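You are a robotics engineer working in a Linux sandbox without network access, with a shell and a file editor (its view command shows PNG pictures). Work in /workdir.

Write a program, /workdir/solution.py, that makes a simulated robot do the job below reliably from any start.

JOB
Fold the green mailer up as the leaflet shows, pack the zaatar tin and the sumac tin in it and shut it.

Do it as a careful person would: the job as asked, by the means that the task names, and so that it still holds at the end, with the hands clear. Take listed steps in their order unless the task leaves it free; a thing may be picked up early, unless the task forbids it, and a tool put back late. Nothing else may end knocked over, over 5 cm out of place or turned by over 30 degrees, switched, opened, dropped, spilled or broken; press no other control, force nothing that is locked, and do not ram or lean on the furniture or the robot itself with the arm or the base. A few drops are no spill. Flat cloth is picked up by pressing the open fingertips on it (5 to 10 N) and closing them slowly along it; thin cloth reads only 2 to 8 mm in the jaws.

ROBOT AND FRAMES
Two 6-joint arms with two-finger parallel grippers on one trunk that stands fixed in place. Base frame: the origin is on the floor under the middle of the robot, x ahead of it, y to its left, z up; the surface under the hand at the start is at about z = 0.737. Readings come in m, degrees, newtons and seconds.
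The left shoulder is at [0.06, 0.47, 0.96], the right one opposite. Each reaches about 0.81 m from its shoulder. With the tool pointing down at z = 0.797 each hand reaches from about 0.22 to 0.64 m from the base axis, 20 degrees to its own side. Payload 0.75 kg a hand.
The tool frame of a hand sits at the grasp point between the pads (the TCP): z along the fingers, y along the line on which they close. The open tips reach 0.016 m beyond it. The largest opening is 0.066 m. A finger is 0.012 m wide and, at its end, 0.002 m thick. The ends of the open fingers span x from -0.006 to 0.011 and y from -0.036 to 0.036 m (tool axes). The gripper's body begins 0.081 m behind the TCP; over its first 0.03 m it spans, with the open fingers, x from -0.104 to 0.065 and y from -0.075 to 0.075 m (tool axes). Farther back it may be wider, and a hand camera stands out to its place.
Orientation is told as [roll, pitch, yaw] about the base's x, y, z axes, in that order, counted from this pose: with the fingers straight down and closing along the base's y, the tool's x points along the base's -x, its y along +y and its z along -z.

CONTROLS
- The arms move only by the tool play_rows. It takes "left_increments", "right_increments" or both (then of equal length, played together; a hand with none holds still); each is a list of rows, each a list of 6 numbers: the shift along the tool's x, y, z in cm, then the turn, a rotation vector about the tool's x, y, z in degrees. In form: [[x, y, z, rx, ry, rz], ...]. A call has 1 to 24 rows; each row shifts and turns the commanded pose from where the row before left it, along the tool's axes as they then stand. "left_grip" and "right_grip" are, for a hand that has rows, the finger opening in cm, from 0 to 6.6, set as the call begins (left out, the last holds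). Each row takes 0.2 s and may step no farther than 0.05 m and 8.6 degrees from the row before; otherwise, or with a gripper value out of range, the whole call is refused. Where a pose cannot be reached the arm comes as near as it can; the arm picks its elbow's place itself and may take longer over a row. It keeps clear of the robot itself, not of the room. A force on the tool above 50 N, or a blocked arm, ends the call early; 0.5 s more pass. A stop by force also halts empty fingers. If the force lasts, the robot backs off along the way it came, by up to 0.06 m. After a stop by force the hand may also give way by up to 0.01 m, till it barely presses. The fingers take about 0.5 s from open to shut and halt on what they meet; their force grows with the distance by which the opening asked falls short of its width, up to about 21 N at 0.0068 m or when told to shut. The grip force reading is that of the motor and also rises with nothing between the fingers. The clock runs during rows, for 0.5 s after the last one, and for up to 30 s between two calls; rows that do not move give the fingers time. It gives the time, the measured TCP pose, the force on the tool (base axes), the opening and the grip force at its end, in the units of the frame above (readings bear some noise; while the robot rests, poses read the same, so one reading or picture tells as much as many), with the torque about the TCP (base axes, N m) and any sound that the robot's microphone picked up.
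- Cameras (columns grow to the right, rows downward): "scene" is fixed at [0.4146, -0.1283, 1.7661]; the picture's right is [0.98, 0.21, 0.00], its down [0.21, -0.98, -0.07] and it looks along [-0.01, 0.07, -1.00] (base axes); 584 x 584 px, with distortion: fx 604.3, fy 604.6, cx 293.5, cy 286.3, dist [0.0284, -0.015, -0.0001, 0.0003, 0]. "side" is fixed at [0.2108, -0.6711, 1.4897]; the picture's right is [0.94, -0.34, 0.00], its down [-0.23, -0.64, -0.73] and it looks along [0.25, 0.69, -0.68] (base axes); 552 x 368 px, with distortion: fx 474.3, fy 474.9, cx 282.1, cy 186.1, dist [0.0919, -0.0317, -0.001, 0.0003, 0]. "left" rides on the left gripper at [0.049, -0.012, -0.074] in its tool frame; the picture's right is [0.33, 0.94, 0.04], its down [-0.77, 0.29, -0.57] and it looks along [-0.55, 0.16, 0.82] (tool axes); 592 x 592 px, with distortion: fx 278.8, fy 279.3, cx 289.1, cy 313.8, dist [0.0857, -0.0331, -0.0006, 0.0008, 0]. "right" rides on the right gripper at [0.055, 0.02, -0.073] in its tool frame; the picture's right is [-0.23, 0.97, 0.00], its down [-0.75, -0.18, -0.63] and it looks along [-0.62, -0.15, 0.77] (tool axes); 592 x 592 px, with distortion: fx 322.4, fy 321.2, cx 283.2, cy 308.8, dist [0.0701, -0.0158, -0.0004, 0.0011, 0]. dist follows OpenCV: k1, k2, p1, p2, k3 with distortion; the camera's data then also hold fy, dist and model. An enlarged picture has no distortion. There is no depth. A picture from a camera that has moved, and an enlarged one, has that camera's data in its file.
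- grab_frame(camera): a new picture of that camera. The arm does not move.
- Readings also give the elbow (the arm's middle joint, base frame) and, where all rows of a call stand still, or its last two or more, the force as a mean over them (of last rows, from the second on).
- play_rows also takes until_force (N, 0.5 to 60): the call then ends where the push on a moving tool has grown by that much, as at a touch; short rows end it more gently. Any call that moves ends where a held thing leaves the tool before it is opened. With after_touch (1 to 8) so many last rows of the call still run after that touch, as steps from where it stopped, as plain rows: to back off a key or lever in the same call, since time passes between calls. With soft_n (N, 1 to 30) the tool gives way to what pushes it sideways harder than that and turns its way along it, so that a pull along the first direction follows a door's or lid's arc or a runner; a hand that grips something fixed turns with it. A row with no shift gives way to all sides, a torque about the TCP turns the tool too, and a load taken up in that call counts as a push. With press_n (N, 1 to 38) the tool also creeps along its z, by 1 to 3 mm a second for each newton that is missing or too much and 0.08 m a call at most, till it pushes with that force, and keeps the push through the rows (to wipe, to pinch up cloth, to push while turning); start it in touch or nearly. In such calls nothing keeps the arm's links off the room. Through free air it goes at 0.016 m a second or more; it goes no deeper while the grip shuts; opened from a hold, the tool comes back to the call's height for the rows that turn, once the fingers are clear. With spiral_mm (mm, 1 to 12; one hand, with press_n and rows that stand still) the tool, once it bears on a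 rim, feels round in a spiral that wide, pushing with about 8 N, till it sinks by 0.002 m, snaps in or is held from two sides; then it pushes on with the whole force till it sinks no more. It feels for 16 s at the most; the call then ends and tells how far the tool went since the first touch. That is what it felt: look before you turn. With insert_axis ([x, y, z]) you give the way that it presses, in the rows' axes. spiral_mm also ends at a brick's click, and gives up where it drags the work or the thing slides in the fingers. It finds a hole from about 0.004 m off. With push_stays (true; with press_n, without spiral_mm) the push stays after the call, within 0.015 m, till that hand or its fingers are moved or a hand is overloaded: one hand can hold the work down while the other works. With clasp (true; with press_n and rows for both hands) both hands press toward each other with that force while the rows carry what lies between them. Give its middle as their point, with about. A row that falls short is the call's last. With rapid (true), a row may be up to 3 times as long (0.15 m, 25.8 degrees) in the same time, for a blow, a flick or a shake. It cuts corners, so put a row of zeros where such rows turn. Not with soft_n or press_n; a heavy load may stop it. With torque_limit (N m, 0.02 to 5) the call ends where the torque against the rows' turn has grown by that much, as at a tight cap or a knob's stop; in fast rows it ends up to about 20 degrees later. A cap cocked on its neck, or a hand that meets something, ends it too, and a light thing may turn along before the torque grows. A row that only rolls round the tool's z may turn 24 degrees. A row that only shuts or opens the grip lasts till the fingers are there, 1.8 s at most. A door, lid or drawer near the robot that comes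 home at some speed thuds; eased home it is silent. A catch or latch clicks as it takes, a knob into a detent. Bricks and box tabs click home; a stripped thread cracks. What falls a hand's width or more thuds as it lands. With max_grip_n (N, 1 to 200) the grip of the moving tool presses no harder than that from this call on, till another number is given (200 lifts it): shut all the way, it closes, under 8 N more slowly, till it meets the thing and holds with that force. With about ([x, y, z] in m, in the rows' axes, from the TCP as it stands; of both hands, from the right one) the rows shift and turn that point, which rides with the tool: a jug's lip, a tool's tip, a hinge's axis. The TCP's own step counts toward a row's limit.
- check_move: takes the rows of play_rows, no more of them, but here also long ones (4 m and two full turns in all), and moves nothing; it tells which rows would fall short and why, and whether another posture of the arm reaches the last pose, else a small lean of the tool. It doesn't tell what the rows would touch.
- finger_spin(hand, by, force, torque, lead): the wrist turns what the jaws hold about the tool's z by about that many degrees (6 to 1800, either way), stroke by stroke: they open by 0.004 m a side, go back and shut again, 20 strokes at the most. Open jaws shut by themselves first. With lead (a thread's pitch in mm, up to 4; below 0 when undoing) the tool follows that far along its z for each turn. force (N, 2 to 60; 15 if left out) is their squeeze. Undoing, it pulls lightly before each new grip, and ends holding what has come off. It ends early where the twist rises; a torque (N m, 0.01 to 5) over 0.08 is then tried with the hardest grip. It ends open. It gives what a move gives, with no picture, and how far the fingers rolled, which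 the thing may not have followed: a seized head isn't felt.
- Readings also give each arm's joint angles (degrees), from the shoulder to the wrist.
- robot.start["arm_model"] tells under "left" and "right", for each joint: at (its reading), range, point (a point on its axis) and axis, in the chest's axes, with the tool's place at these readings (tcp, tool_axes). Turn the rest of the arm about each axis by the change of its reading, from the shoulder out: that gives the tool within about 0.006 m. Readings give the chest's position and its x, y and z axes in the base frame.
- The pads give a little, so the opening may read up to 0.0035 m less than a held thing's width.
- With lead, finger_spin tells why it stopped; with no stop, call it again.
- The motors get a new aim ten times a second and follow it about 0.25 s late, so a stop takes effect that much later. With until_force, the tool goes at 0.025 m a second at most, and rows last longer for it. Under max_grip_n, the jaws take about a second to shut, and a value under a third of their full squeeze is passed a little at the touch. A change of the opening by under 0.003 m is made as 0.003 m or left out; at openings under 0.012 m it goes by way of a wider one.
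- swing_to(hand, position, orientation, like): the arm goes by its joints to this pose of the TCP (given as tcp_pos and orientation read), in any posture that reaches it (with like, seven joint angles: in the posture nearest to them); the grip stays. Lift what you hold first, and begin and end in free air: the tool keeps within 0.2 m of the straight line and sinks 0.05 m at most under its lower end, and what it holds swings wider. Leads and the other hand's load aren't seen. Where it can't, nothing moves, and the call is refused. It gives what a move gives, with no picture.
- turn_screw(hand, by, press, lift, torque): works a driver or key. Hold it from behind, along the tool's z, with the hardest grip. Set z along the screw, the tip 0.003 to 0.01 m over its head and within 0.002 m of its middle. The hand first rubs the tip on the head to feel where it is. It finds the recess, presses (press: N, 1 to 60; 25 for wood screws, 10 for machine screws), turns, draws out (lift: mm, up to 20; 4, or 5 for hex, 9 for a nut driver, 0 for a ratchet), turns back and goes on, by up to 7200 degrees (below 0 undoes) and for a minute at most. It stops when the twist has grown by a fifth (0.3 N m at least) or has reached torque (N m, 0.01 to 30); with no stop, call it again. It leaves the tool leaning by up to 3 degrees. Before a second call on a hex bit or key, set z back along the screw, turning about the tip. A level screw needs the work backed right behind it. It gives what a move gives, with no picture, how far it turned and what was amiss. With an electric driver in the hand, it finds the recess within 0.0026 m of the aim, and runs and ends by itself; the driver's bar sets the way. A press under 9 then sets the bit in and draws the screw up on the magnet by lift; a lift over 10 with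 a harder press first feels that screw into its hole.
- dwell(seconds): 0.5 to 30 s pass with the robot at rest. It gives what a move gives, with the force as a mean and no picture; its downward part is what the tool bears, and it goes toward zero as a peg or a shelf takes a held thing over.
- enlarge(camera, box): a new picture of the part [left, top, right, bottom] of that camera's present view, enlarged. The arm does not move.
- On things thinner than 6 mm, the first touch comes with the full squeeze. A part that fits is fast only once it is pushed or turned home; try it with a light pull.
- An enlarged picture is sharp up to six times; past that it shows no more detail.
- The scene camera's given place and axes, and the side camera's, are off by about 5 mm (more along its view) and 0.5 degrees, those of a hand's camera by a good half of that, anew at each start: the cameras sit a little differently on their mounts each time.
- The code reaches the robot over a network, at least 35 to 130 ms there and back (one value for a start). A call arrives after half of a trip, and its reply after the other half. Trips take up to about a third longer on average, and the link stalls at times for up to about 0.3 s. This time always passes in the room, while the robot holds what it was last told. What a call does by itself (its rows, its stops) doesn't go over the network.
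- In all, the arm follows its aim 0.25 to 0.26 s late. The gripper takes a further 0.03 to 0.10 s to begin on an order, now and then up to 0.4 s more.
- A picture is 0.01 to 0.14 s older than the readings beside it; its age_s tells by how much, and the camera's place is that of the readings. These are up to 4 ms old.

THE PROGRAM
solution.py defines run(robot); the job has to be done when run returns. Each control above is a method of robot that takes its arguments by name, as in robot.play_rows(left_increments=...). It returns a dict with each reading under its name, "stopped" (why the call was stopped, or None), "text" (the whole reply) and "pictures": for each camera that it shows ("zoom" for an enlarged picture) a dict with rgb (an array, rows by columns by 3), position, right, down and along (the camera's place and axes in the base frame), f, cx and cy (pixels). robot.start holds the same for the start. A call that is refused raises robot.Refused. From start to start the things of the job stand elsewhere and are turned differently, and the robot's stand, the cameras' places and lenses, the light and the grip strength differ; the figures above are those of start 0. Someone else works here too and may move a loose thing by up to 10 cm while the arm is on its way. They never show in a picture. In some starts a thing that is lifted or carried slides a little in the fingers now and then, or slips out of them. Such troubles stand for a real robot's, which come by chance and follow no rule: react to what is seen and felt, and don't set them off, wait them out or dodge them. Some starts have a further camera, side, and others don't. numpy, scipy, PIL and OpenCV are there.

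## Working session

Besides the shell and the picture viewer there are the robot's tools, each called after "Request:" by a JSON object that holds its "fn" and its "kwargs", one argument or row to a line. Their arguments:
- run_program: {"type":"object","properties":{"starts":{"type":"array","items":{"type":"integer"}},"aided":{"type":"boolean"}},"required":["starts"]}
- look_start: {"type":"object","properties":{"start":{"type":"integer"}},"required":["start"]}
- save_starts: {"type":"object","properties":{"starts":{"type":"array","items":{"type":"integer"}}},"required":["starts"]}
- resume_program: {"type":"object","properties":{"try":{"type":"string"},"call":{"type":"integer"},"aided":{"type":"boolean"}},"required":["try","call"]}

Start 0 reads:
t: 0.0
left_tcp_pos: [0.3982, 0.1204, 0.9649]
left_orientation: [0.7, 0.7, -0.3]
left_wrist_force: [-0.1, -0.3, 0.7]
left_torque: [0.02, 0.01, -0.01]
left_grip_width: 0.066
left_gripper_force: 0.1
left_joint angles: [45.9, 27.6, 0.0, 68.8, 0.0, 84.6, 45.6]
left_elbow: [0.193, 0.332, 1.1982]
right_tcp_pos: [0.3587, -0.2136, 1.0325]
right_orientation: [-0.6, 0.5, 0.2]
right_wrist_force: [-1.0, -0.4, 0.7]
right_torque: [-0.01, -0.01, 0.01]
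right_grip_width: 0.066
right_gripper_force: 0.1
right_joint angles: [40.7, 7.2, 0.0, 86.2, -0.1, 87.4, 40.5]
right_elbow: [0.1329, -0.4071, 1.2503]
chest position: [-0.0001, -0.0001, 0.96]
chest axes: [[1.0, 0.0, 0.0], [0.0, 1.0, 0.0], [0.0, 0.0, 1.0]]
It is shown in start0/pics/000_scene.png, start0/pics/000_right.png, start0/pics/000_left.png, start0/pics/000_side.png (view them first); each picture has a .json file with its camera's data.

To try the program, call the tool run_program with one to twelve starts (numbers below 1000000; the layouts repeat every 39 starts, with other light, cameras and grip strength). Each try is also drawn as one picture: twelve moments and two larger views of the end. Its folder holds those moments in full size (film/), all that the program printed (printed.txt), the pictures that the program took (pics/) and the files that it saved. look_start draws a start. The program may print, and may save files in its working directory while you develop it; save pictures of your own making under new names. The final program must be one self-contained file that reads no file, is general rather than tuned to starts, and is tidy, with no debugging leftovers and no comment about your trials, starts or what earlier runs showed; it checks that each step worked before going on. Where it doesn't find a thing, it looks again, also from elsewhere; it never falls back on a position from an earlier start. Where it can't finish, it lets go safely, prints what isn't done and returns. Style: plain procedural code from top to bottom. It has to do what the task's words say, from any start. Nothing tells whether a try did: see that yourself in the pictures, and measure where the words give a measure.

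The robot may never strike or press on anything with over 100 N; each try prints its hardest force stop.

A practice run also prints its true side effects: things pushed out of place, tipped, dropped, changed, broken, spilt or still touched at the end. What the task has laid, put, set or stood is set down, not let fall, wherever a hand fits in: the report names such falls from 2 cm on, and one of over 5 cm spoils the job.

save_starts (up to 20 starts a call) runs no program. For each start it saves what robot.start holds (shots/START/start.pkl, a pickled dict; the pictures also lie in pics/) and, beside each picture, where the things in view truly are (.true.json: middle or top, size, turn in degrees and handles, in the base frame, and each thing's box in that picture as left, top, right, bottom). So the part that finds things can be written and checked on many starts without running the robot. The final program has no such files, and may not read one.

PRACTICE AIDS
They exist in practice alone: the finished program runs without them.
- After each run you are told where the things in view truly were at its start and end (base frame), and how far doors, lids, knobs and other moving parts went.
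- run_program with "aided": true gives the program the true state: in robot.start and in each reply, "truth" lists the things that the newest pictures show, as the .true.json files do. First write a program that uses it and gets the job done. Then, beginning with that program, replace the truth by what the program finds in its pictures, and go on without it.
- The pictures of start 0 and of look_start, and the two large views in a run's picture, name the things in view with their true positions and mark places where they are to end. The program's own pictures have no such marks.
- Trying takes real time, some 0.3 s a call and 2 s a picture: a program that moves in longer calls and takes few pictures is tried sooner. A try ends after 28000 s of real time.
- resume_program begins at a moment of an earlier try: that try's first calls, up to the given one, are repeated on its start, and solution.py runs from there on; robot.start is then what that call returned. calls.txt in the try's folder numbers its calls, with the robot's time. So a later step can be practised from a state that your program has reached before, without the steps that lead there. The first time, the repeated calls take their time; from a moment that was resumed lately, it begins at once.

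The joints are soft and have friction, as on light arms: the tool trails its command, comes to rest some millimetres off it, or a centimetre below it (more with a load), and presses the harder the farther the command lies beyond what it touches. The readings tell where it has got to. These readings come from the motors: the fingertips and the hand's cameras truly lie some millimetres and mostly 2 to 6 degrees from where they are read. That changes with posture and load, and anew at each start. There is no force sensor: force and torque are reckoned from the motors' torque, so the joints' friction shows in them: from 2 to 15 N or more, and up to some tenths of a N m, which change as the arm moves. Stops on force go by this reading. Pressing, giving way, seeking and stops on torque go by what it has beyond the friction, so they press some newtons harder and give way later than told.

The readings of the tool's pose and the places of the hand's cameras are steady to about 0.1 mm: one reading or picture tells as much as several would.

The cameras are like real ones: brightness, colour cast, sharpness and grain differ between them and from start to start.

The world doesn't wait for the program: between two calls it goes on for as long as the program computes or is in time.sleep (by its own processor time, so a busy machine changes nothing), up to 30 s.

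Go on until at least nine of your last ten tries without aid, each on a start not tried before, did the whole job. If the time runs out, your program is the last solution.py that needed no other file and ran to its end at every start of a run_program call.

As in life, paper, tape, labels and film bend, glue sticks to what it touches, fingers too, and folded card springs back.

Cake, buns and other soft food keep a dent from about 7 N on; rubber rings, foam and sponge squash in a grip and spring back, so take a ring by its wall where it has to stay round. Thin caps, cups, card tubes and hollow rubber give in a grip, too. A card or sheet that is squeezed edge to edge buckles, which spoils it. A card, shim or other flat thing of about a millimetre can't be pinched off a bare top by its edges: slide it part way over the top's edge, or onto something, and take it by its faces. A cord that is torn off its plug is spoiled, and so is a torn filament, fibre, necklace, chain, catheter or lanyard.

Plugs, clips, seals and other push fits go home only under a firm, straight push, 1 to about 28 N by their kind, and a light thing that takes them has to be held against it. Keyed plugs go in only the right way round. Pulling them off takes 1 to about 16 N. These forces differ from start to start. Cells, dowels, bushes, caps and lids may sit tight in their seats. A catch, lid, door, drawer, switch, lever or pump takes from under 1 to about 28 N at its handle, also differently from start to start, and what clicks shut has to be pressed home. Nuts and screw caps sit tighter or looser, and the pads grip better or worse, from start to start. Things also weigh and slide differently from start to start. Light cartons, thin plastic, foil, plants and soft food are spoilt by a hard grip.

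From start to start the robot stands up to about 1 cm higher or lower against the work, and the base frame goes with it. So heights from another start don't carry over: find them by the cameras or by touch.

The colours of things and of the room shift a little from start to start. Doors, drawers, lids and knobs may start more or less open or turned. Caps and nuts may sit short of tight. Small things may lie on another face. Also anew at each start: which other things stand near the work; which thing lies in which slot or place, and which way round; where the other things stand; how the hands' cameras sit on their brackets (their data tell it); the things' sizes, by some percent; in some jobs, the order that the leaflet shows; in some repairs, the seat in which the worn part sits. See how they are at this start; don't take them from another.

```bash
cd /workdir; ls -laR . | head -50; cat start0/pics/*.json; nproc; python3 -c "import cv2,scipy,numpy;print(cv2.__version__,scipy.__version__,numpy.__version__)"
```

```text
.:
total 16
drwxr-xr-x  4 agent agent 4096 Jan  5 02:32 .
drwxr-xr-x 22 root  root  4096 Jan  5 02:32 ..
drwxr-xr-x  2 agent agent 4096 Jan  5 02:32 pics
drwxr-xr-x  3 agent agent 4096 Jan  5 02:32 start0

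./pics:
total 8
drwxr-xr-x 2 agent agent 4096 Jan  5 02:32 .
drwxr-xr-x 4 agent agent 4096 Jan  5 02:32 ..

./start0:
total 12
drwxr-xr-x 3 agent agent 4096 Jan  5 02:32 .
drwxr-xr-x 4 agent agent 4096 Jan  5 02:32 ..
drwxr-xr-x 2 agent agent 4096 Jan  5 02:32 pics

./start0/pics:
total 1668
drwxr-xr-x 2 agent agent   4096 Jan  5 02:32 .
drwxr-xr-x 3 agent agent   4096 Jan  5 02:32 ..
-rw-r--r-- 1 agent agent    276 Jan  1  1970 000_left.json
-rw-r--r-- 1 agent agent 426031 Jan  1  1970 000_left.png
-rw-r--r-- 1 agent agent    280 Jan  1  1970 000_right.json
-rw-r--r-- 1 agent agent 461089 Jan  1  1970 000_right.png
-rw-r--r-- 1 agent agent    275 Jan  1  1970 000_scene.json
-rw-r--r-- 1 agent agent 445267 Jan  1  1970 000_scene.png
-rw-r--r-- 1 agent agent    276 Jan  1  1970 000_side.json
-rw-r--r-- 1 agent agent 341589 Jan  1  1970 000_side.png
{"position": [0.3492, 0.1086, 1.0407], "right": [-0.3258, 0.9452, -0.0221], "down": [0.7736, 0.28, 0.5685], "along": [0.5435, 0.1681, -0.8224], "f": 278.8, "cx": 289.1, "cy": 313.8, "fy": 279.3, "dist": [0.0857, -0.0331, -0.0006, 0.0008, 0], "model": "radial", "age_s": 0.071}{"position": [0.3049, -0.1929, 1.1071], "right": [0.2272, 0.9737, -0.0147], "down": [0.7594, -0.1678, 0.6286], "along": [0.6096, -0.1539, -0.7775], "f": 322.4, "cx": 283.2, "cy": 308.8, "fy": 321.2, "dist": [0.0701, -0.0158, -0.0004, 0.0011, 0], "model": "radial", "age_s": 0.078}{"position": [0.4146, -0.1283, 1.7661], "right": [0.978, 0.2087, 0.0], "down": [0.2082, -0.9757, -0.0689], "along": [-0.0144, 0.0674, -0.9976], "f": 604.3, "cx": 293.5, "cy": 286.3, "fy": 604.6, "dist": [0.0284, -0.015, -0.0001, 0.0003, 0], "model": "radial", "age_s": 0.078}{"position": [0.2108, -0.6711, 1.4897], "right": [0.9392, -0.3433, 0.0], "down": [-0.234, -0.6402, -0.7317], "along":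 [0.2512, 0.6872, -0.6816], "f": 474.3, "cx": 282.1, "cy": 186.1, "fy": 474.9, "dist": [0.0919, -0.0317, -0.001, 0.0003, 0], "model": "radial", "age_s": 0.076}2
4.12.0 1.16.1 2.3.5
```

View /workdir/start0/pics/000_scene.png

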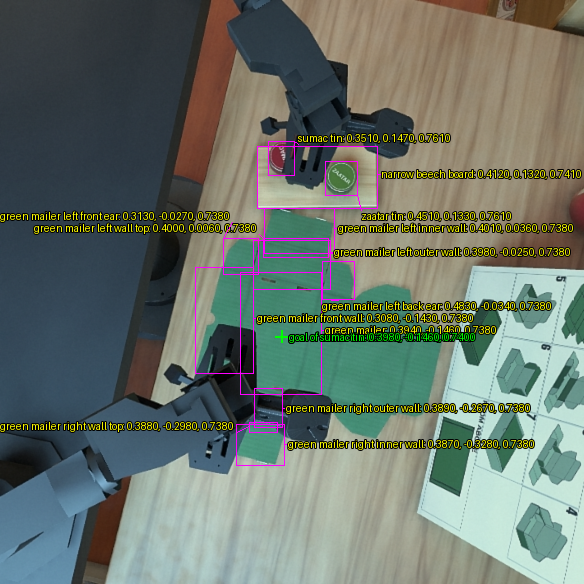

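View /workdir/start0/pics/000_right.png

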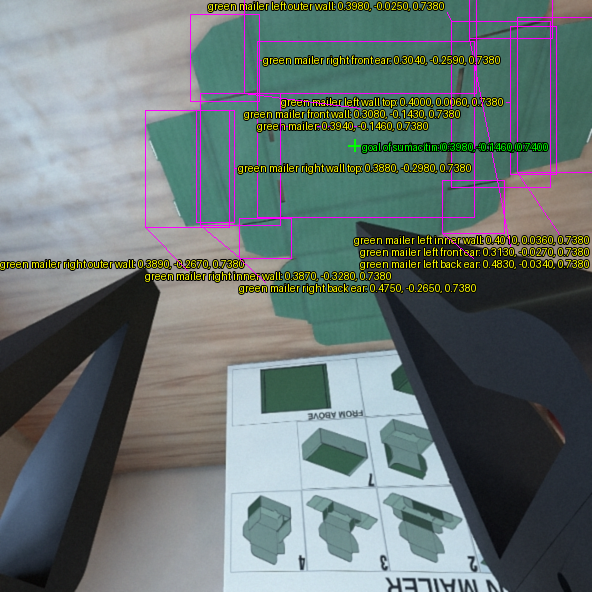

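View /workdir/start0/pics/000_left.png

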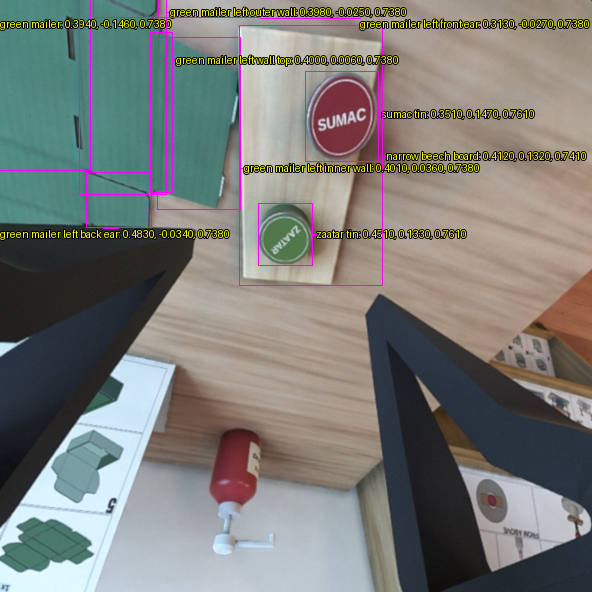

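View /workdir/start0/pics/000_side.png

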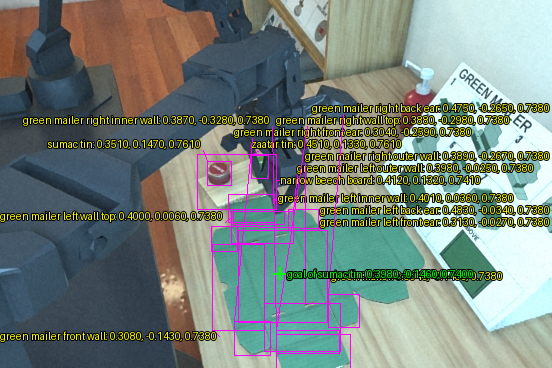

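Request:
{"fn": "save_starts", "kwargs": {
  "starts": [0,1,2,3,4,5,6,7,8,9,10,11,12,13,14,15,16,17,18,19]
}}

```text
shots/0: start.pkl, pics/000_scene.true.json, pics/000_right.true.json, pics/000_left.true.json, pics/000_side.true.json
shots/1: start.pkl, pics/000_scene.true.json, pics/000_right.true.json, pics/000_left.true.json, pics/000_side.true.json
shots/2: start.pkl, pics/000_scene.true.json, pics/000_right.true.json, pics/000_left.true.json, pics/000_side.true.json
shots/3: start.pkl, pics/000_scene.true.json, pics/000_right.true.json, pics/000_left.true.json, pics/000_side.true.json
shots/4: start.pkl, pics/000_scene.true.json, pics/000_right.true.json, pics/000_left.true.json, pics/000_side.true.json
shots/5: start.pkl, pics/000_scene.true.json, pics/000_right.true.json, pics/000_left.true.json, pics/000_side.true.json
shots/6: start.pkl, pics/000_scene.true.json, pics/000_right.true.json, pics/000_left.true.json, pics/000_side.true.json
shots/7: start.pkl, pics/000_scene.true.json, pics/000_right.true.json, pics/000_left.true.json, pics/000_side.true.json
shots/8: start.pkl, pics/000_scene.true.json, pics/000_right.true.json, pics/000_left.true.json, pics/000_side.true.json
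shots/9: start.pkl, pics/000_scene.true.json, pics/000_right.true.json, pics/000_left.true.json, pics/000_side.true.json
shots/10: start.pkl, pics/000_scene.true.json, pics/000_right.true.json, pics/000_left.true.json, pics/000_side.true.json
shots/11: start.pkl, pics/000_scene.true.json, pics/000_right.true.json, pics/000_left.true.json, pics/000_side.true.json
shots/12: start.pkl, pics/000_scene.true.json, pics/000_right.true.json, pics/000_left.true.json, pics/000_side.true.json
shots/13: start.pkl, pics/000_scene.true.json, pics/000_right.true.json, pics/000_left.true.json, pics/000_side.true.json
shots/14: start.pkl, pics/000_scene.true.json, pics/000_right.true.json, pics/000_left.true.json, pics/000_side.true.json
shots/15: start.pkl, pics/000_scene.true.json, pics/000_right.true.json, pics/000_left.true.json, pics/000_side.true.json
shots/16: start.pkl, pics/000_scene.true.json, pics/000_right.true.json, pics/000_left.true.json, pics/000_side.true.json
shots/17: start.pkl, pics/000_scene.true.json, pics/000_right.true.json, pics/000_left.true.json, pics/000_side.true.json
shots/18: start.pkl, pics/000_scene.true.json, pics/000_right.true.json, pics/000_left.true.json, pics/000_side.true.json
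shots/19: start.pkl, pics/000_scene.true.json, pics/000_right.true.json, pics/000_left.true.json, pics/000_side.true.json
```

Request:
{"fn": "save_starts", "kwargs": {
  "starts": [20,21,22,23,24,25,26,27,28,29,30,31,32,33,34,35,36,37,38]
}}

```text
shots/20: start.pkl, pics/000_scene.true.json, pics/000_right.true.json, pics/000_left.true.json, pics/000_side.true.json
shots/21: start.pkl, pics/000_scene.true.json, pics/000_right.true.json, pics/000_left.true.json, pics/000_side.true.json
shots/22: start.pkl, pics/000_scene.true.json, pics/000_right.true.json, pics/000_left.true.json, pics/000_side.true.json
shots/23: start.pkl, pics/000_scene.true.json, pics/000_right.true.json, pics/000_left.true.json, pics/000_side.true.json
shots/24: start.pkl, pics/000_scene.true.json, pics/000_right.true.json, pics/000_left.true.json, pics/000_side.true.json
shots/25: start.pkl, pics/000_scene.true.json, pics/000_right.true.json, pics/000_left.true.json, pics/000_side.true.json
shots/26: start.pkl, pics/000_scene.true.json, pics/000_right.true.json, pics/000_left.true.json, pics/000_side.true.json
shots/27: start.pkl, pics/000_scene.true.json, pics/000_right.true.json, pics/000_left.true.json, pics/000_side.true.json
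shots/28: start.pkl, pics/000_scene.true.json, pics/000_right.true.json, pics/000_left.true.json, pics/000_side.true.json
shots/29: start.pkl, pics/000_scene.true.json, pics/000_right.true.json, pics/000_left.true.json, pics/000_side.true.json
shots/30: start.pkl, pics/000_scene.true.json, pics/000_right.true.json, pics/000_left.true.json, pics/000_side.true.json
shots/31: start.pkl, pics/000_scene.true.json, pics/000_right.true.json, pics/000_left.true.json, pics/000_side.true.json
shots/32: start.pkl, pics/000_scene.true.json, pics/000_right.true.json, pics/000_left.true.json, pics/000_side.true.json
shots/33: start.pkl, pics/000_scene.true.json, pics/000_right.true.json, pics/000_left.true.json, pics/000_side.true.json
shots/34: start.pkl, pics/000_scene.true.json, pics/000_right.true.json, pics/000_left.true.json, pics/000_side.true.json
shots/35: start.pkl, pics/000_scene.true.json, pics/000_right.true.json, pics/000_left.true.json, pics/000_side.true.json
shots/36: start.pkl, pics/000_scene.true.json, pics/000_right.true.json, pics/000_left.true.json, pics/000_side.true.json
shots/37: start.pkl, pics/000_scene.true.json, pics/000_right.true.json, pics/000_left.true.json, pics/000_side.true.json
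shots/38: start.pkl, pics/000_scene.true.json, pics/000_right.true.json, pics/000_left.true.json, pics/000_side.true.json
```

```bash
cd /workdir; ls shots/0/pics; cat shots/0/pics/000_side.true.json; python3 -c "
import pickle
d=pickle.load(open('shots/0/start.pkl','rb'))
for k,v in d.items():
    if k=='pictures':
        for c,p in v.items(): print(c,{a:b for a,b in p.items() if a!='rgb'})
    else: print(k,v)
"
```

```text
000_left.json
000_left.png
000_left.true.json
000_right.json
000_right.png
000_right.true.json
000_scene.json
000_scene.png
000_scene.true.json
000_side.json
000_side.png
000_side.true.json
{"time_s": 0.0, "things": [{"name": "green mailer", "centre": [0.394, -0.146, 0.738], "size": [0.186, 0.118, 0.003], "yaw": -92.0, "tilt": 0, "foot_top_z": [0.737, 0.74], "box": [238, 230, 327, 322]}, {"name": "zaatar tin", "centre": [0.451, 0.133, 0.761], "size": [0.052, 0.052, 0.03], "yaw": -29.0, "tilt": 0, "foot_top_z": [0.746, 0.776], "box": [251, 155, 268, 178]}, {"name": "green mailer inside", "top": [0.398, -0.146, 0.74], "size": [0.142, 0.091], "yaw": -92.0}, {"name": "sumac tin", "centre": [0.351, 0.147, 0.761], "size": [0.052, 0.052, 0.03], "yaw": 118.0, "tilt": 0, "foot_top_z": [0.746, 0.776], "box": [207, 161, 231, 185]}, {"name": "narrow beech board", "centre": [0.412, 0.132, 0.741], "size": [0.106, 0.204, 0.01], "yaw": -78.0, "tilt": 0, "foot_top_z": [0.737, 0.746], "box": [197, 154, 276, 209]}, {"name": "green mailer left inner wall", "centre": [0.401, 0.036, 0.738], "handles": [[0.401, 0.055, 0.738]], "moves": "turns", "axis": [1.0, -0.04, 0.0], "pivot": [0.4, 0.009, 0.738], "now": 0.0, "shut_open": [90.0, 0.0], "box": [228, 194, 274, 222]}, {"name": "green mailer left wall top", "centre": [0.4, 0.006, 0.738], "moves": "turns", "axis": [1.0, -0.04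, 0.0], "pivot": [0.399, 0.002, 0.738], "now": 0.0, "shut_open": [90.0, 0.0], "box": [233, 211, 284, 224]}, {"name": "green mailer left outer wall", "centre": [0.398, -0.025, 0.738], "moves": "turns", "axis": [1.0, -0.04, 0.0], "pivot": [0.397, -0.053, 0.738], "now": -0.0, "shut_open": [90.0, 0.0], "box": [231, 211, 293, 243]}, {"name": "green mailer left front ear", "centre": [0.313, -0.027, 0.738], "handles": [[0.318, -0.006, 0.738]], "moves": "turns", "axis": [1.0, -0.04, 0.0], "pivot": [0.31, -0.053, 0.738], "now": -0.0, "shut_open": [90.0, 0.0], "box": [211, 226, 237, 251]}, {"name": "green mailer left back ear", "centre": [0.483, -0.034, 0.738], "handles": [[0.48, -0.012, 0.738]], "moves": "turns", "axis": [1.0, -0.04, 0.0], "pivot": [0.484, -0.06, 0.738], "now": 0.0, "shut_open": [90.0, 0.0], "box": [288, 209, 318, 230]}, {"name": "green mailer right outer wall", "centre": [0.389, -0.267, 0.738], "moves": "turns", "axis": [-1.0, 0.04, 0.0], "pivot": [0.39, -0.239, 0.738], "now": -0.0, "shut_open": [90.0, 0.0], "box": [264, 303, 340, 351]}, {"name": "green mailer right front ear", "centre": [0.304, -0.259, 0.738], "handles": [[0.308, -0.28, 0.738]], "moves": "turns", "axis": [-1.0, 0.04, 0.0], "pivot": [0.303, -0.233, 0.738], "now": -0.0, "shut_open": [90.0, 0.0], "box": [234, 321, 270, 355]}, {"name": "green mailer right wall top", "centre": [0.388, -0.298, 0.738], "moves": "turns", "axis": [-1.0, 0.04, 0.0], "pivot": [0.388, -0.294, 0.738], "now": 0.0, "shut_open": [90.0, 0.0], "box": [276, 330, 339, 353]}, {"name": "green mailer front wall", "centre": [0.308, -0.143, 0.738], "moves": "turns", "axis": [0.04, 1.0, 0.0], "pivot": [0.335, -0.144, 0.738], "now": 0.0, "shut_open": [90.0, 0.0], "box": [212, 244, 264, 330]}, {"name": "green mailer right inner wall", "centre":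 [0.387, -0.328, 0.738], "handles": [[0.386, -0.347, 0.738]], "moves": "turns", "axis": [-1.0, 0.04, 0.0], "pivot": [0.388, -0.301, 0.738], "now": 0.0, "shut_open": [90.0, 0.0], "box": [276, 334, 350, 375]}, {"name": "green mailer right back ear", "centre": [0.475, -0.265, 0.738], "handles": [[0.47, -0.286, 0.738]], "moves": "turns", "axis": [-1.0, 0.04, 0.0], "pivot": [0.478, -0.239, 0.738], "now": 0.0, "shut_open": [90.0, 0.0], "box": [328, 294, 359, 327]}]}stopped None
text t: 0.0
left_tcp_pos: [0.3982, 0.1204, 0.9649]
left_orientation: [0.7, 0.7, -0.3]
left_wrist_force: [-0.1, -0.3, 0.7]
left_torque: [0.02, 0.01, -0.01]
left_grip_width: 0.066
left_gripper_force: 0.1
left_joint angles: [45.9, 27.6, 0.0, 68.8, 0.0, 84.6, 45.6]
left_elbow: [0.193, 0.332, 1.1982]
right_tcp_pos: [0.3587, -0.2136, 1.0325]
right_orientation: [-0.6, 0.5, 0.2]
right_wrist_force: [-1.0, -0.4, 0.7]
right_torque: [-0.01, -0.01, 0.01]
right_grip_width: 0.066
right_gripper_force: 0.1
right_joint angles: [40.7, 7.2, 0.0, 86.2, -0.1, 87.4, 40.5]
right_elbow: [0.1329, -0.4071, 1.2503]
chest position: [-0.0001, -0.0001, 0.96]
chest axes: [[1.0, 0.0, 0.0], [0.0, 1.0, 0.0], [0.0, 0.0, 1.0]]
t 0.0
left_tcp_pos [0.3982, 0.1204, 0.9649]
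left_orientation [0.7, 0.7, -0.3]
left_wrist_force [-0.1, -0.3, 0.7]
left_torque [0.02, 0.01, -0.01]
left_grip_width 0.066
left_gripper_force 0.1
left_joint angles [45.9, 27.6, 0.0, 68.8, 0.0, 84.6, 45.6]
left_elbow [0.193, 0.332, 1.1982]
right_tcp_pos [0.3587, -0.2136, 1.0325]
right_orientation [-0.6, 0.5, 0.2]
right_wrist_force [-1.0, -0.4, 0.7]
right_torque [-0.01, -0.01, 0.01]
right_grip_width 0.066
right_gripper_force 0.1
right_joint angles [40.7, 7.2, 0.0, 86.2, -0.1, 87.4, 40.5]
right_elbow [0.1329, -0.4071, 1.2503]
chest position [-0.0001, -0.0001, 0.96]
chest axes [[1.0, 0.0, 0.0], [0.0, 1.0, 0.0], [0.0, 0.0, 1.0]]
scene {'position': array([ 0.4146, -0.1283,  1.7661]), 'right': array([0.978 , 0.2087, 0.    ]), 'down': array([ 0.2082, -0.9757, -0.0689]), 'along': array([-0.0144,  0.0674, -0.9976]), 'f': 604.3, 'cx': 293.5, 'cy': 286.3, 'fy': 604.6, 'dist': array([ 0.0284, -0.015 , -0.0001,  0.0003,  0.    ]), 'model': 'radial', 'age_s': 0.078}
right {'position': array([ 0.3049, -0.1929,  1.1071]), 'right': array([ 0.2272,  0.9737, -0.0147]), 'down': array([ 0.7594, -0.1678,  0.6286]), 'along': array([ 0.6096, -0.1539, -0.7775]), 'f': 322.4, 'cx': 283.2, 'cy': 308.8, 'fy': 321.2, 'dist': array([ 0.0701, -0.0158, -0.0004,  0.0011,  0.    ]), 'model': 'radial', 'age_s': 0.078}
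left {'position': array([0.3492, 0.1086, 1.0407]), 'right': array([-0.3258,  0.9452, -0.0221]), 'down': array([0.7736, 0.28  , 0.5685]), 'along': array([ 0.5435,  0.1681, -0.8224]), 'f': 278.8, 'cx': 289.1, 'cy': 313.8, 'fy': 279.3, 'dist': array([ 0.0857, -0.0331, -0.0006,  0.0008,  0.    ]), 'model': 'radial', 'age_s': 0.071}
side {'position': array([ 0.2108, -0.6711,  1.4897]), 'right': array([ 0.9392, -0.3433,  0.    ]), 'down': array([-0.234 , -0.6402, -0.7317]), 'along': array([ 0.2512,  0.6872, -0.6816]), 'f': 474.3, 'cx': 282.1, 'cy': 186.1, 'fy': 474.9, 'dist': array([ 0.0919, -0.0317, -0.001 ,  0.0003,  0.    ]), 'model': 'radial', 'age_s': 0.076}
arm_model {'left': {'at': [45.95, 27.63, 0.0, 68.81, 0.05, 84.62, 45.63], 'range': [[-175.0, 175.0], [-104.0, 70.0], [0.0, 0.0], [2.0, 178.0], [-175.0, 175.0], [-105.0, 126.0], [-175.0, 175.0]], 'point': [[0.06, 0.47, -0.0481], [0.06, 0.47, 0.0], [0.06, 0.47, 0.0], [0.1934, 0.3321, 0.2382], [0.3316, 0.1893, 0.2158], [0.4007, 0.1179, 0.2046], [0.3993, 0.1192, 0.0998]], 'axis': [[0.0, 0.0, -1.0], [0.7187, 0.6953, 0.0], [0.0, 0.0, 0.0], [0.7187, 0.6953, 0.0], [-0.691, 0.7141, 0.1121], [0.7186, 0.6954, -0.0008], [0.0133, -0.0126, 0.9998]], 'slides': [False, False, False, False, False, False, False], 'tcp': [0.3981, 0.1204, 0.0049], 'tool_axes': [[-0.9999, 0.0046, 0.0126], [0.0047, 0.9999, 0.0125], [-0.0125, 0.0126, -0.9998]]}, 'right': {'at': [40.73, 7.19, 0.0, 86.22, -0.11, 87.36, 40.45], 'range': [[-175.0, 175.0], [-104.0, 70.0], [0.0, 0.0], [2.0, 178.0], [-175.0, 175.0], [-105.0, 126.0], [-175.0, 175.0]], 'point': [[0.06, -0.47, -0.048], [0.06, -0.47, 0.0], [0.06, -0.47, 0.0], [0.1332, -0.407, 0.2902], [0.2845, -0.2767, 0.2783], [0.3601, -0.2115, 0.2724], [0.3592, -0.2126, 0.1676]], 'axis': [[0.0, 0.0, 1.0], [-0.6525,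 0.7578, 0.0], [0.0, 0.0, 0.0], [-0.6525, 0.7578, 0.0], [0.7564, 0.6514, -0.0594], [-0.6526, 0.7577, -0.002], [-0.0087, -0.0102, -0.9999]], 'slides': [False, False, False, False, False, False, False], 'tcp': [0.3585, -0.2136, 0.0727], 'tool_axes': [[-1.0, -0.0041, 0.008], [-0.0042, 0.9999, -0.0101], [-0.0079, -0.0102, -0.9999]]}}
```

```bash
cd /workdir; mkdir -p tmp; cat > tmp/mont.py <<'E'
import sys,cv2,numpy as np
def mont(files,out,cols=4,w=480):
    ims=[]
    for f in files:
        im=cv2.imread(f) if isinstance(f,str) else f
        if im is None: im=np.zeros((w,w,3),np.uint8)
        h=int(im.shape[0]*w/im.shape[1]); im=cv2.resize(im,(w,h),interpolation=cv2.INTER_AREA if w<im.shape[1] else cv2.INTER_CUBIC)
        if isinstance(f,str): cv2.putText(im,f[-28:],(3,14),0,0.45,(0,255,255),1)
        ims.append(im)
    H=max(i.shape[0] for i in ims)
    ims=[np.pad(i,((0,H-i.shape[0]),(0,0),(0,0))) for i in ims]
    while len(ims)%cols: ims.append(np.zeros_like(ims[0]))
    cv2.imwrite(out,np.vstack([np.hstack(ims[i:i+cols]) for i in range(0,len(ims),cols)]))
if __name__=='__main__':
    mont(sys.argv[4:],sys.argv[1],int(sys.argv[2]),int(sys.argv[3]))
E
python3 tmp/mont.py tmp/m.png 4 480 $(for i in 0 1 2 3 4 5 6 7 8 9 10 11; do echo shots/$i/pics/000_scene.png; done)
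python3 - <<'E'
import json,glob,pickle
for s in range(39):
    T={}
    for f in glob.glob(f'/workdir/shots/{s}/pics/*.true.json'):
        for t in json.load(open(f))['things']: T[t['name']]=t
    d=pickle.load(open(f'/workdir/shots/{s}/start.pkl','rb'))
    m=T['green mailer']
    print(s,m['centre'],m['size'],m['yaw'],'|',[(k[:6],T[k]['centre'],T[k]['size']) for k in T if 'mailer' not in k],list(d['pictures']))
E
```

```text
0 [0.394, -0.146, 0.738] [0.186, 0.118, 0.003] -92.0 | [('zaatar', [0.451, 0.133, 0.761], [0.052, 0.052, 0.03]), ('sumac ', [0.351, 0.147, 0.761], [0.052, 0.052, 0.03]), ('narrow', [0.412, 0.132, 0.741], [0.106, 0.204, 0.01])] ['scene', 'right', 'left', 'side']
1 [0.263, -0.118, 0.745] [0.186, 0.118, 0.003] -92.0 | [('zaatar', [0.398, 0.187, 0.768], [0.051, 0.051, 0.028]), ('sumac ', [0.328, 0.2, 0.768], [0.051, 0.051, 0.028]), ('narrow', [0.36, 0.198, 0.749], [0.117, 0.195, 0.01])] ['scene', 'right', 'left', 'side']
2 [0.238, -0.083, 0.74] [0.186, 0.118, 0.003] -77.0 | [('zaatar', [0.281, 0.164, 0.762], [0.051, 0.051, 0.026]), ('sumac ', [0.377, 0.149, 0.762], [0.051, 0.051, 0.026]), ('narrow', [0.324, 0.178, 0.744], [0.102, 0.226, 0.01])] ['scene', 'right', 'left', 'side']
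3 [0.335, -0.135, 0.743] [0.186, 0.118, 0.003] -94.0 | [('zaatar', [0.399, 0.18, 0.765], [0.052, 0.052, 0.027]), ('sumac ', [0.464, 0.149, 0.765], [0.052, 0.052, 0.027]), ('narrow', [0.435, 0.166, 0.747], [0.112, 0.221, 0.01])] ['scene', 'right', 'left', 'side']
4 [0.334, -0.16, 0.743] [0.186, 0.118, 0.003] -107.0 | [('zaatar', [0.521, 0.081, 0.764], [0.05, 0.05, 0.026]), ('sumac ', [0.44, 0.149, 0.764], [0.05, 0.05, 0.026])] ['scene', 'right', 'left', 'side']
5 [0.318, -0.14, 0.739] [0.186, 0.118, 0.003] -99.0 | [('zaatar', [0.408, 0.142, 0.762], [0.058, 0.058, 0.03]), ('sumac ', [0.508, 0.14, 0.762], [0.058, 0.058, 0.03]), ('narrow', [0.474, 0.146, 0.743], [0.107, 0.227, 0.009])] ['scene', 'right', 'left', 'side']
6 [0.332, -0.193, 0.735] [0.186, 0.118, 0.003] -76.0 | [('zaatar', [0.326, 0.139, 0.757], [0.054, 0.054, 0.027]), ('sumac ', [0.442, 0.179, 0.757], [0.054, 0.054, 0.027]), ('narrow', [0.381, 0.155, 0.739], [0.111, 0.225, 0.01])] ['scene', 'right', 'left', 'side']
7 [0.296, -0.164, 0.741] [0.186, 0.118, 0.003] -62.0 | [('zaatar', [0.29, 0.142, 0.764], [0.05, 0.05, 0.029]), ('sumac ', [0.377, 0.143, 0.765], [0.05, 0.05, 0.029]), ('narrow', [0.346, 0.138, 0.745], [0.115, 0.209, 0.011])] ['scene', 'right', 'left', 'side']
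8 [0.246, -0.161, 0.747] [0.186, 0.118, 0.003] -105.0 | [('zaatar', [0.456, 0.115, 0.771], [0.053, 0.053, 0.03]), ('sumac ', [0.376, 0.161, 0.771], [0.053, 0.053, 0.03]), ('narrow', [0.403, 0.137, 0.751], [0.111, 0.205, 0.01])] ['scene', 'right', 'left', 'side']
9 [0.274, -0.244, 0.733] [0.186, 0.118, 0.003] -99.0 | [('zaatar', [0.331, 0.087, 0.755], [0.057, 0.057, 0.027]), ('sumac ', [0.432, 0.082, 0.755], [0.057, 0.057, 0.027]), ('narrow', [0.376, 0.082, 0.737], [0.108, 0.212, 0.01])] ['scene', 'right', 'left', 'side']
10 [0.312, -0.228, 0.734] [0.186, 0.118, 0.003] -87.0 | [('zaatar', [0.421, 0.118, 0.756], [0.057, 0.057, 0.028]), ('sumac ', [0.31, 0.145, 0.756], [0.057, 0.057, 0.028]), ('narrow', [0.365, 0.133, 0.737], [0.117, 0.218, 0.01])] ['scene', 'right', 'left', 'side']
11 [0.341, -0.102, 0.736] [0.186, 0.118, 0.003] -107.0 | [('zaatar', [0.439, 0.183, 0.758], [0.057, 0.057, 0.027]), ('sumac ', [0.35, 0.179, 0.758], [0.057, 0.057, 0.027]), ('narrow', [0.415, 0.178, 0.74], [0.111, 0.199, 0.009])] ['scene', 'right', 'left', 'side']
12 [0.337, -0.21, 0.748] [0.186, 0.118, 0.003] -100.0 | [('zaatar', [0.388, 0.109, 0.769], [0.057, 0.057, 0.026]), ('sumac ', [0.289, 0.133, 0.769], [0.057, 0.057, 0.026]), ('narrow', [0.329, 0.125, 0.751], [0.105, 0.207, 0.01])] ['scene', 'right', 'left', 'side']
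13 [0.345, -0.273, 0.742] [0.186, 0.118, 0.003] -85.0 | [('zaatar', [0.43, 0.032, 0.765], [0.053, 0.053, 0.028]), ('sumac ', [0.327, 0.077, 0.765], [0.053, 0.053, 0.028]), ('narrow', [0.383, 0.055, 0.745], [0.103, 0.203, 0.01])] ['scene', 'right', 'left', 'side']
14 [0.316, -0.231, 0.745] [0.186, 0.118, 0.003] -84.0 | [('zaatar', [0.403, 0.087, 0.768], [0.058, 0.058, 0.029]), ('sumac ', [0.327, 0.116, 0.768], [0.058, 0.058, 0.029]), ('narrow', [0.376, 0.086, 0.749], [0.118, 0.221, 0.011])] ['scene', 'right', 'left', 'side']
15 [0.354, -0.096, 0.742] [0.186, 0.118, 0.003] -86.0 | [('zaatar', [0.302, 0.198, 0.763], [0.055, 0.055, 0.026]), ('sumac ', [0.379, 0.204, 0.763], [0.055, 0.055, 0.026]), ('narrow', [0.353, 0.195, 0.745], [0.105, 0.201, 0.009])] ['scene', 'right', 'left', 'side']
16 [0.308, -0.166, 0.75] [0.186, 0.118, 0.003] -82.0 | [('zaatar', [0.387, 0.2, 0.772], [0.057, 0.057, 0.027]), ('sumac ', [0.305, 0.242, 0.772], [0.057, 0.057, 0.027]), ('narrow', [0.356, 0.206, 0.753], [0.109, 0.214, 0.01])] ['scene', 'right', 'left', 'side']
17 [0.304, 0.02, 0.733] [0.186, 0.118, 0.003] -49.0 | [('zaatar', [0.228, 0.294, 0.755], [0.053, 0.053, 0.028]), ('sumac ', [0.294, 0.312, 0.755], [0.053, 0.053, 0.028]), ('lunch ', [0.454, 0.588, 0.826], [0.189, 0.133, 0.188]), ('narrow', [0.27, 0.296, 0.736], [0.116, 0.21, 0.01])] ['scene', 'right', 'left', 'side']
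18 [0.299, -0.174, 0.743] [0.186, 0.118, 0.003] -73.0 | [('zaatar', [0.313, 0.095, 0.765], [0.053, 0.053, 0.027]), ('sumac ', [0.377, 0.143, 0.765], [0.053, 0.053, 0.027]), ('narrow', [0.35, 0.128, 0.747], [0.113, 0.204, 0.01])] ['scene', 'right', 'left', 'side']
19 [0.377, -0.246, 0.743] [0.186, 0.118, 0.003] -88.0 | [('zaatar', [0.357, 0.044, 0.766], [0.056, 0.056, 0.028]), ('sumac ', [0.46, 0.023, 0.766], [0.056, 0.056, 0.028]), ('narrow', [0.433, 0.036, 0.747], [0.11, 0.218, 0.01])] ['scene', 'right', 'left', 'side']
20 [0.361, -0.073, 0.735] [0.186, 0.118, 0.003] -74.0 | [('zaatar', [0.333, 0.196, 0.759], [0.055, 0.055, 0.03]), ('sumac ', [0.404, 0.236, 0.759], [0.055, 0.055, 0.03]), ('narrow', [0.379, 0.214, 0.739], [0.118, 0.204, 0.01])] ['scene', 'right', 'left', 'side']
21 [0.335, -0.129, 0.744] [0.186, 0.118, 0.003] -82.0 | [('zaatar', [0.322, 0.227, 0.765], [0.051, 0.051, 0.026]), ('sumac ', [0.443, 0.224, 0.765], [0.051, 0.051, 0.026]), ('narrow', [0.383, 0.209, 0.747], [0.11, 0.215, 0.009])] ['scene', 'right', 'left', 'side']
22 [0.337, -0.294, 0.742] [0.186, 0.118, 0.003] -96.0 | [('zaatar', [0.349, -0.023, 0.765], [0.052, 0.052, 0.029]), ('sumac ', [0.458, -0.005, 0.765], [0.052, 0.052, 0.029]), ('narrow', [0.416, 0.007, 0.746], [0.112, 0.215, 0.01])] ['scene', 'right', 'left', 'side']
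23 [0.267, -0.259, 0.739] [0.186, 0.118, 0.003] -118.0 | [('zaatar', [0.306, 0.048, 0.762], [0.058, 0.058, 0.029]), ('sumac ', [0.377, 0.065, 0.762], [0.058, 0.058, 0.029]), ('narrow', [0.351, 0.053, 0.743], [0.111, 0.222, 0.01])] ['scene', 'right', 'left', 'side']
24 [0.341, -0.036, 0.748] [0.186, 0.118, 0.003] -39.0 | [('zaatar', [0.26, 0.318, 0.771], [0.053, 0.053, 0.028]), ('sumac ', [0.225, 0.217, 0.771], [0.053, 0.053, 0.028]), ('spray ', [0.479, 0.541, 0.881], [0.111, 0.058, 0.27]), ('narrow', [0.243, 0.253, 0.752], [0.116, 0.213, 0.01])] ['scene', 'right', 'left', 'side']
25 [0.333, -0.141, 0.736] [0.186, 0.118, 0.003] -60.0 | [('zaatar', [0.256, 0.134, 0.76], [0.05, 0.05, 0.03]), ('sumac ', [0.358, 0.126, 0.76], [0.05, 0.05, 0.03]), ('narrow', [0.303, 0.146, 0.74], [0.119, 0.212, 0.01])] ['scene', 'right', 'left', 'side']
26 [0.364, -0.183, 0.745] [0.186, 0.118, 0.003] -73.0 | [('zaatar', [0.329, 0.127, 0.768], [0.052, 0.052, 0.028]), ('sumac ', [0.41, 0.133, 0.768], [0.052, 0.052, 0.028]), ('narrow', [0.369, 0.148, 0.749], [0.109, 0.215, 0.01])] ['scene', 'right', 'left', 'side']
27 [0.327, -0.068, 0.741] [0.186, 0.118, 0.003] -85.0 | [('zaatar', [0.282, 0.284, 0.764], [0.058, 0.058, 0.029]), ('sumac ', [0.355, 0.295, 0.764], [0.058, 0.058, 0.029]), ('narrow', [0.328, 0.286, 0.744], [0.114, 0.203, 0.01])] ['scene', 'right', 'left', 'side']
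28 [0.297, -0.265, 0.74] [0.186, 0.118, 0.003] -78.0 | [('zaatar', [0.413, -0.004, 0.763], [0.054, 0.054, 0.03]), ('sumac ', [0.344, -0.005, 0.763], [0.054, 0.054, 0.03]), ('narrow', [0.387, 0.0, 0.743], [0.118, 0.209, 0.01])] ['scene', 'right', 'left', 'side']
29 [0.263, -0.263, 0.735] [0.186, 0.118, 0.003] -83.0 | [('zaatar', [0.393, 0.093, 0.758], [0.054, 0.054, 0.028]), ('sumac ', [0.301, 0.092, 0.758], [0.054, 0.054, 0.028]), ('narrow', [0.337, 0.112, 0.738], [0.11, 0.214, 0.01])] ['scene', 'right', 'left', 'side']
30 [0.329, -0.273, 0.736] [0.186, 0.118, 0.003] -103.0 | [('zaatar', [0.321, 0.085, 0.76], [0.055, 0.055, 0.03]), ('sumac ', [0.425, 0.053, 0.76], [0.055, 0.055, 0.03])] ['scene', 'right', 'left', 'side']
31 [0.277, -0.259, 0.751] [0.186, 0.118, 0.003] -91.0 | [('zaatar', [0.427, -0.012, 0.773], [0.055, 0.055, 0.027]), ('sumac ', [0.329, 0.06, 0.773], [0.055, 0.055, 0.027]), ('narrow', [0.372, 0.028, 0.754], [0.114, 0.206, 0.01])] ['scene', 'right', 'left', 'side']
32 [0.32, -0.071, 0.746] [0.186, 0.118, 0.003] -88.0 | [('zaatar', [0.363, 0.271, 0.769], [0.051, 0.051, 0.028]), ('sumac ', [0.301, 0.223, 0.769], [0.051, 0.051, 0.028]), ('narrow', [0.34, 0.245, 0.749], [0.112, 0.199, 0.01])] ['scene', 'right', 'left', 'side']
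33 [0.305, -0.34, 0.747] [0.186, 0.118, 0.003] -100.0 | [('zaatar', [0.368, 0.038, 0.771], [0.056, 0.056, 0.029]), ('sumac ', [0.367, -0.05, 0.771], [0.056, 0.056, 0.029]), ('narrow', [0.377, -0.019, 0.751], [0.111, 0.221, 0.011])] ['scene', 'right', 'left', 'side']
34 [0.325, -0.253, 0.743] [0.186, 0.118, 0.003] -112.0 | [('zaatar', [0.282, 0.044, 0.765], [0.05, 0.05, 0.027]), ('sumac ', [0.399, 0.042, 0.765], [0.05, 0.05, 0.027]), ('narrow', [0.338, 0.067, 0.747], [0.118, 0.218, 0.01])] ['scene', 'right', 'left', 'side']
35 [0.304, -0.214, 0.751] [0.186, 0.118, 0.003] -65.0 | [('zaatar', [0.402, 0.098, 0.775], [0.05, 0.05, 0.03]), ('sumac ', [0.302, 0.074, 0.775], [0.05, 0.05, 0.03]), ('narrow', [0.357, 0.082, 0.755], [0.117, 0.205, 0.01])] ['scene', 'right', 'left', 'side']
36 [0.366, -0.146, 0.74] [0.186, 0.118, 0.003] -101.0 | [('zaatar', [0.288, 0.121, 0.762], [0.057, 0.057, 0.027]), ('sumac ', [0.379, 0.124, 0.762], [0.057, 0.057, 0.027])] ['scene', 'right', 'left', 'side']
37 [0.391, -0.22, 0.742] [0.186, 0.118, 0.003] -119.0 | [('zaatar', [0.309, 0.093, 0.766], [0.052, 0.052, 0.03]), ('sumac ', [0.395, 0.105, 0.766], [0.052, 0.052, 0.03]), ('narrow', [0.355, 0.098, 0.746], [0.107, 0.22, 0.011])] ['scene', 'right', 'left', 'side']
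38 [0.322, -0.23, 0.735] [0.186, 0.118, 0.003] -101.0 | [('zaatar', [0.296, 0.068, 0.757], [0.051, 0.051, 0.026]), ('sumac ', [0.404, 0.047, 0.757], [0.051, 0.051, 0.026]), ('narrow', [0.338, 0.054, 0.739], [0.107, 0.22, 0.01])] ['scene', 'right', 'left', 'side']
```

View /workdir/tmp/m.png

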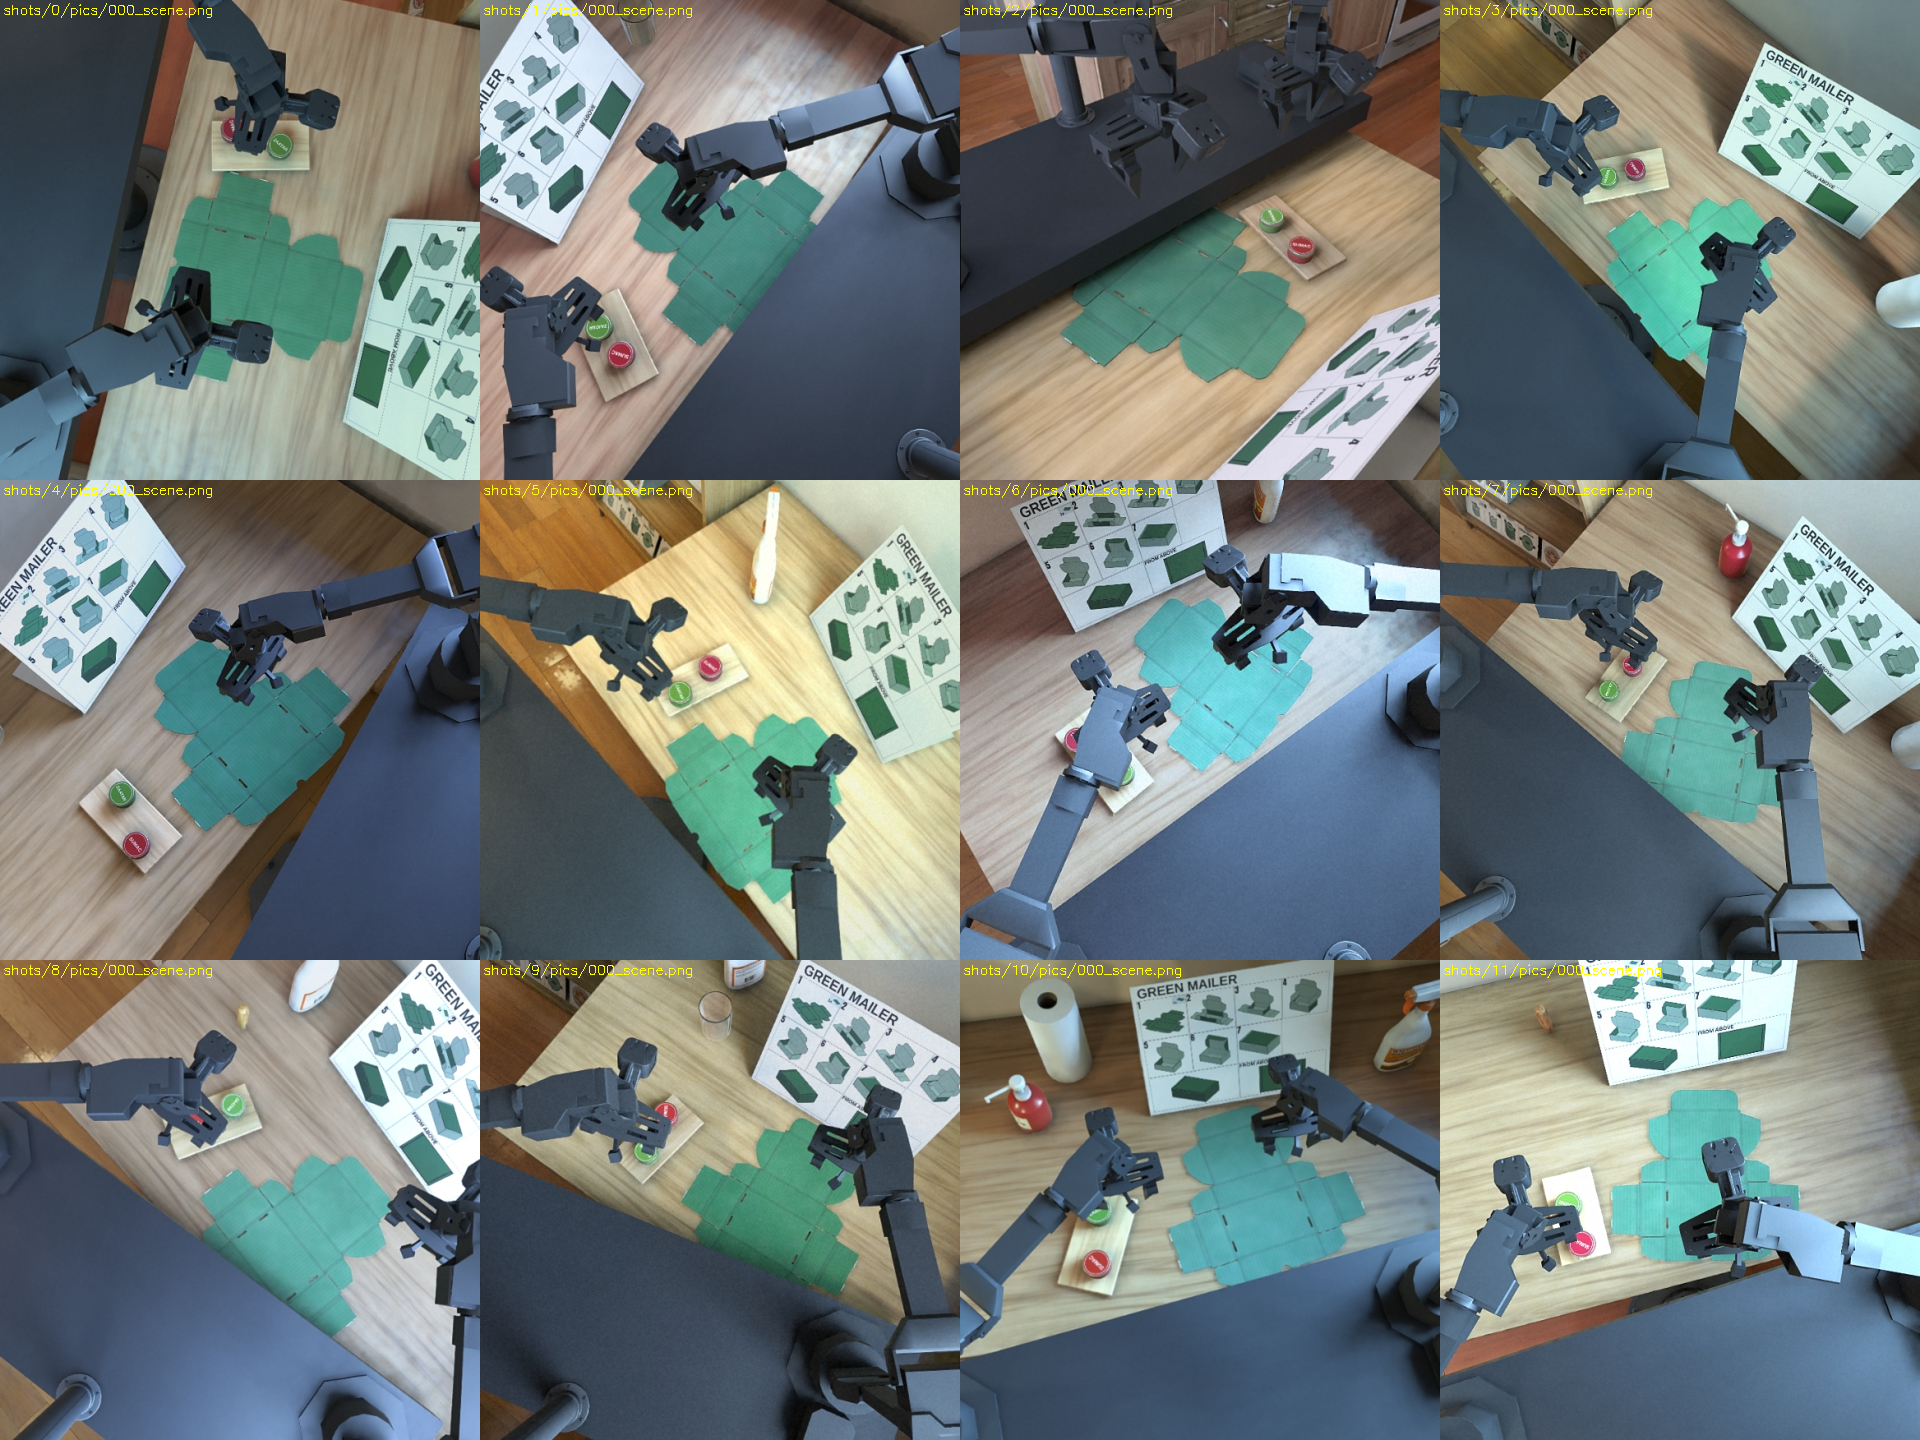

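```bash
cd /workdir; python3 tmp/mont.py tmp/m.png 5 400 $(for i in $(seq 12 38); do echo shots/$i/pics/000_scene.png; done); python3 tmp/mont.py tmp/m2.png 4 480 $(for i in $(seq 0 15); do echo shots/$i/pics/000_side.png; done)
cat > solution.py <<'E'
import numpy as np
def run(robot):
    robot.enlarge(camera="scene", box=[200,0,460,200])
    r=robot.swing_to(hand="right", position=[0.3,-0.55,1.05], orientation=[0,0,0])
    print(r['text'])
    r=robot.swing_to(hand="left", position=[0.3,0.5,1.05], orientation=[0,0,0])
    print(r['text'])
    robot.grab_frame(camera="scene")
    r=robot.enlarge(camera="scene", box=[200,0,460,200])
    print(r['text'], {k:v for k,v in r['pictures']['zoom'].items() if k!='rgb'})
    robot.enlarge(camera="scene", box=[200,20,330,130])
    robot.enlarge(camera="scene", box=[330,10,460,130])
    robot.enlarge(camera="scene", box=[240,160,510,410])
    robot.enlarge(camera="scene", box=[240,250,380,400])
E
```

```text
(no output)
```

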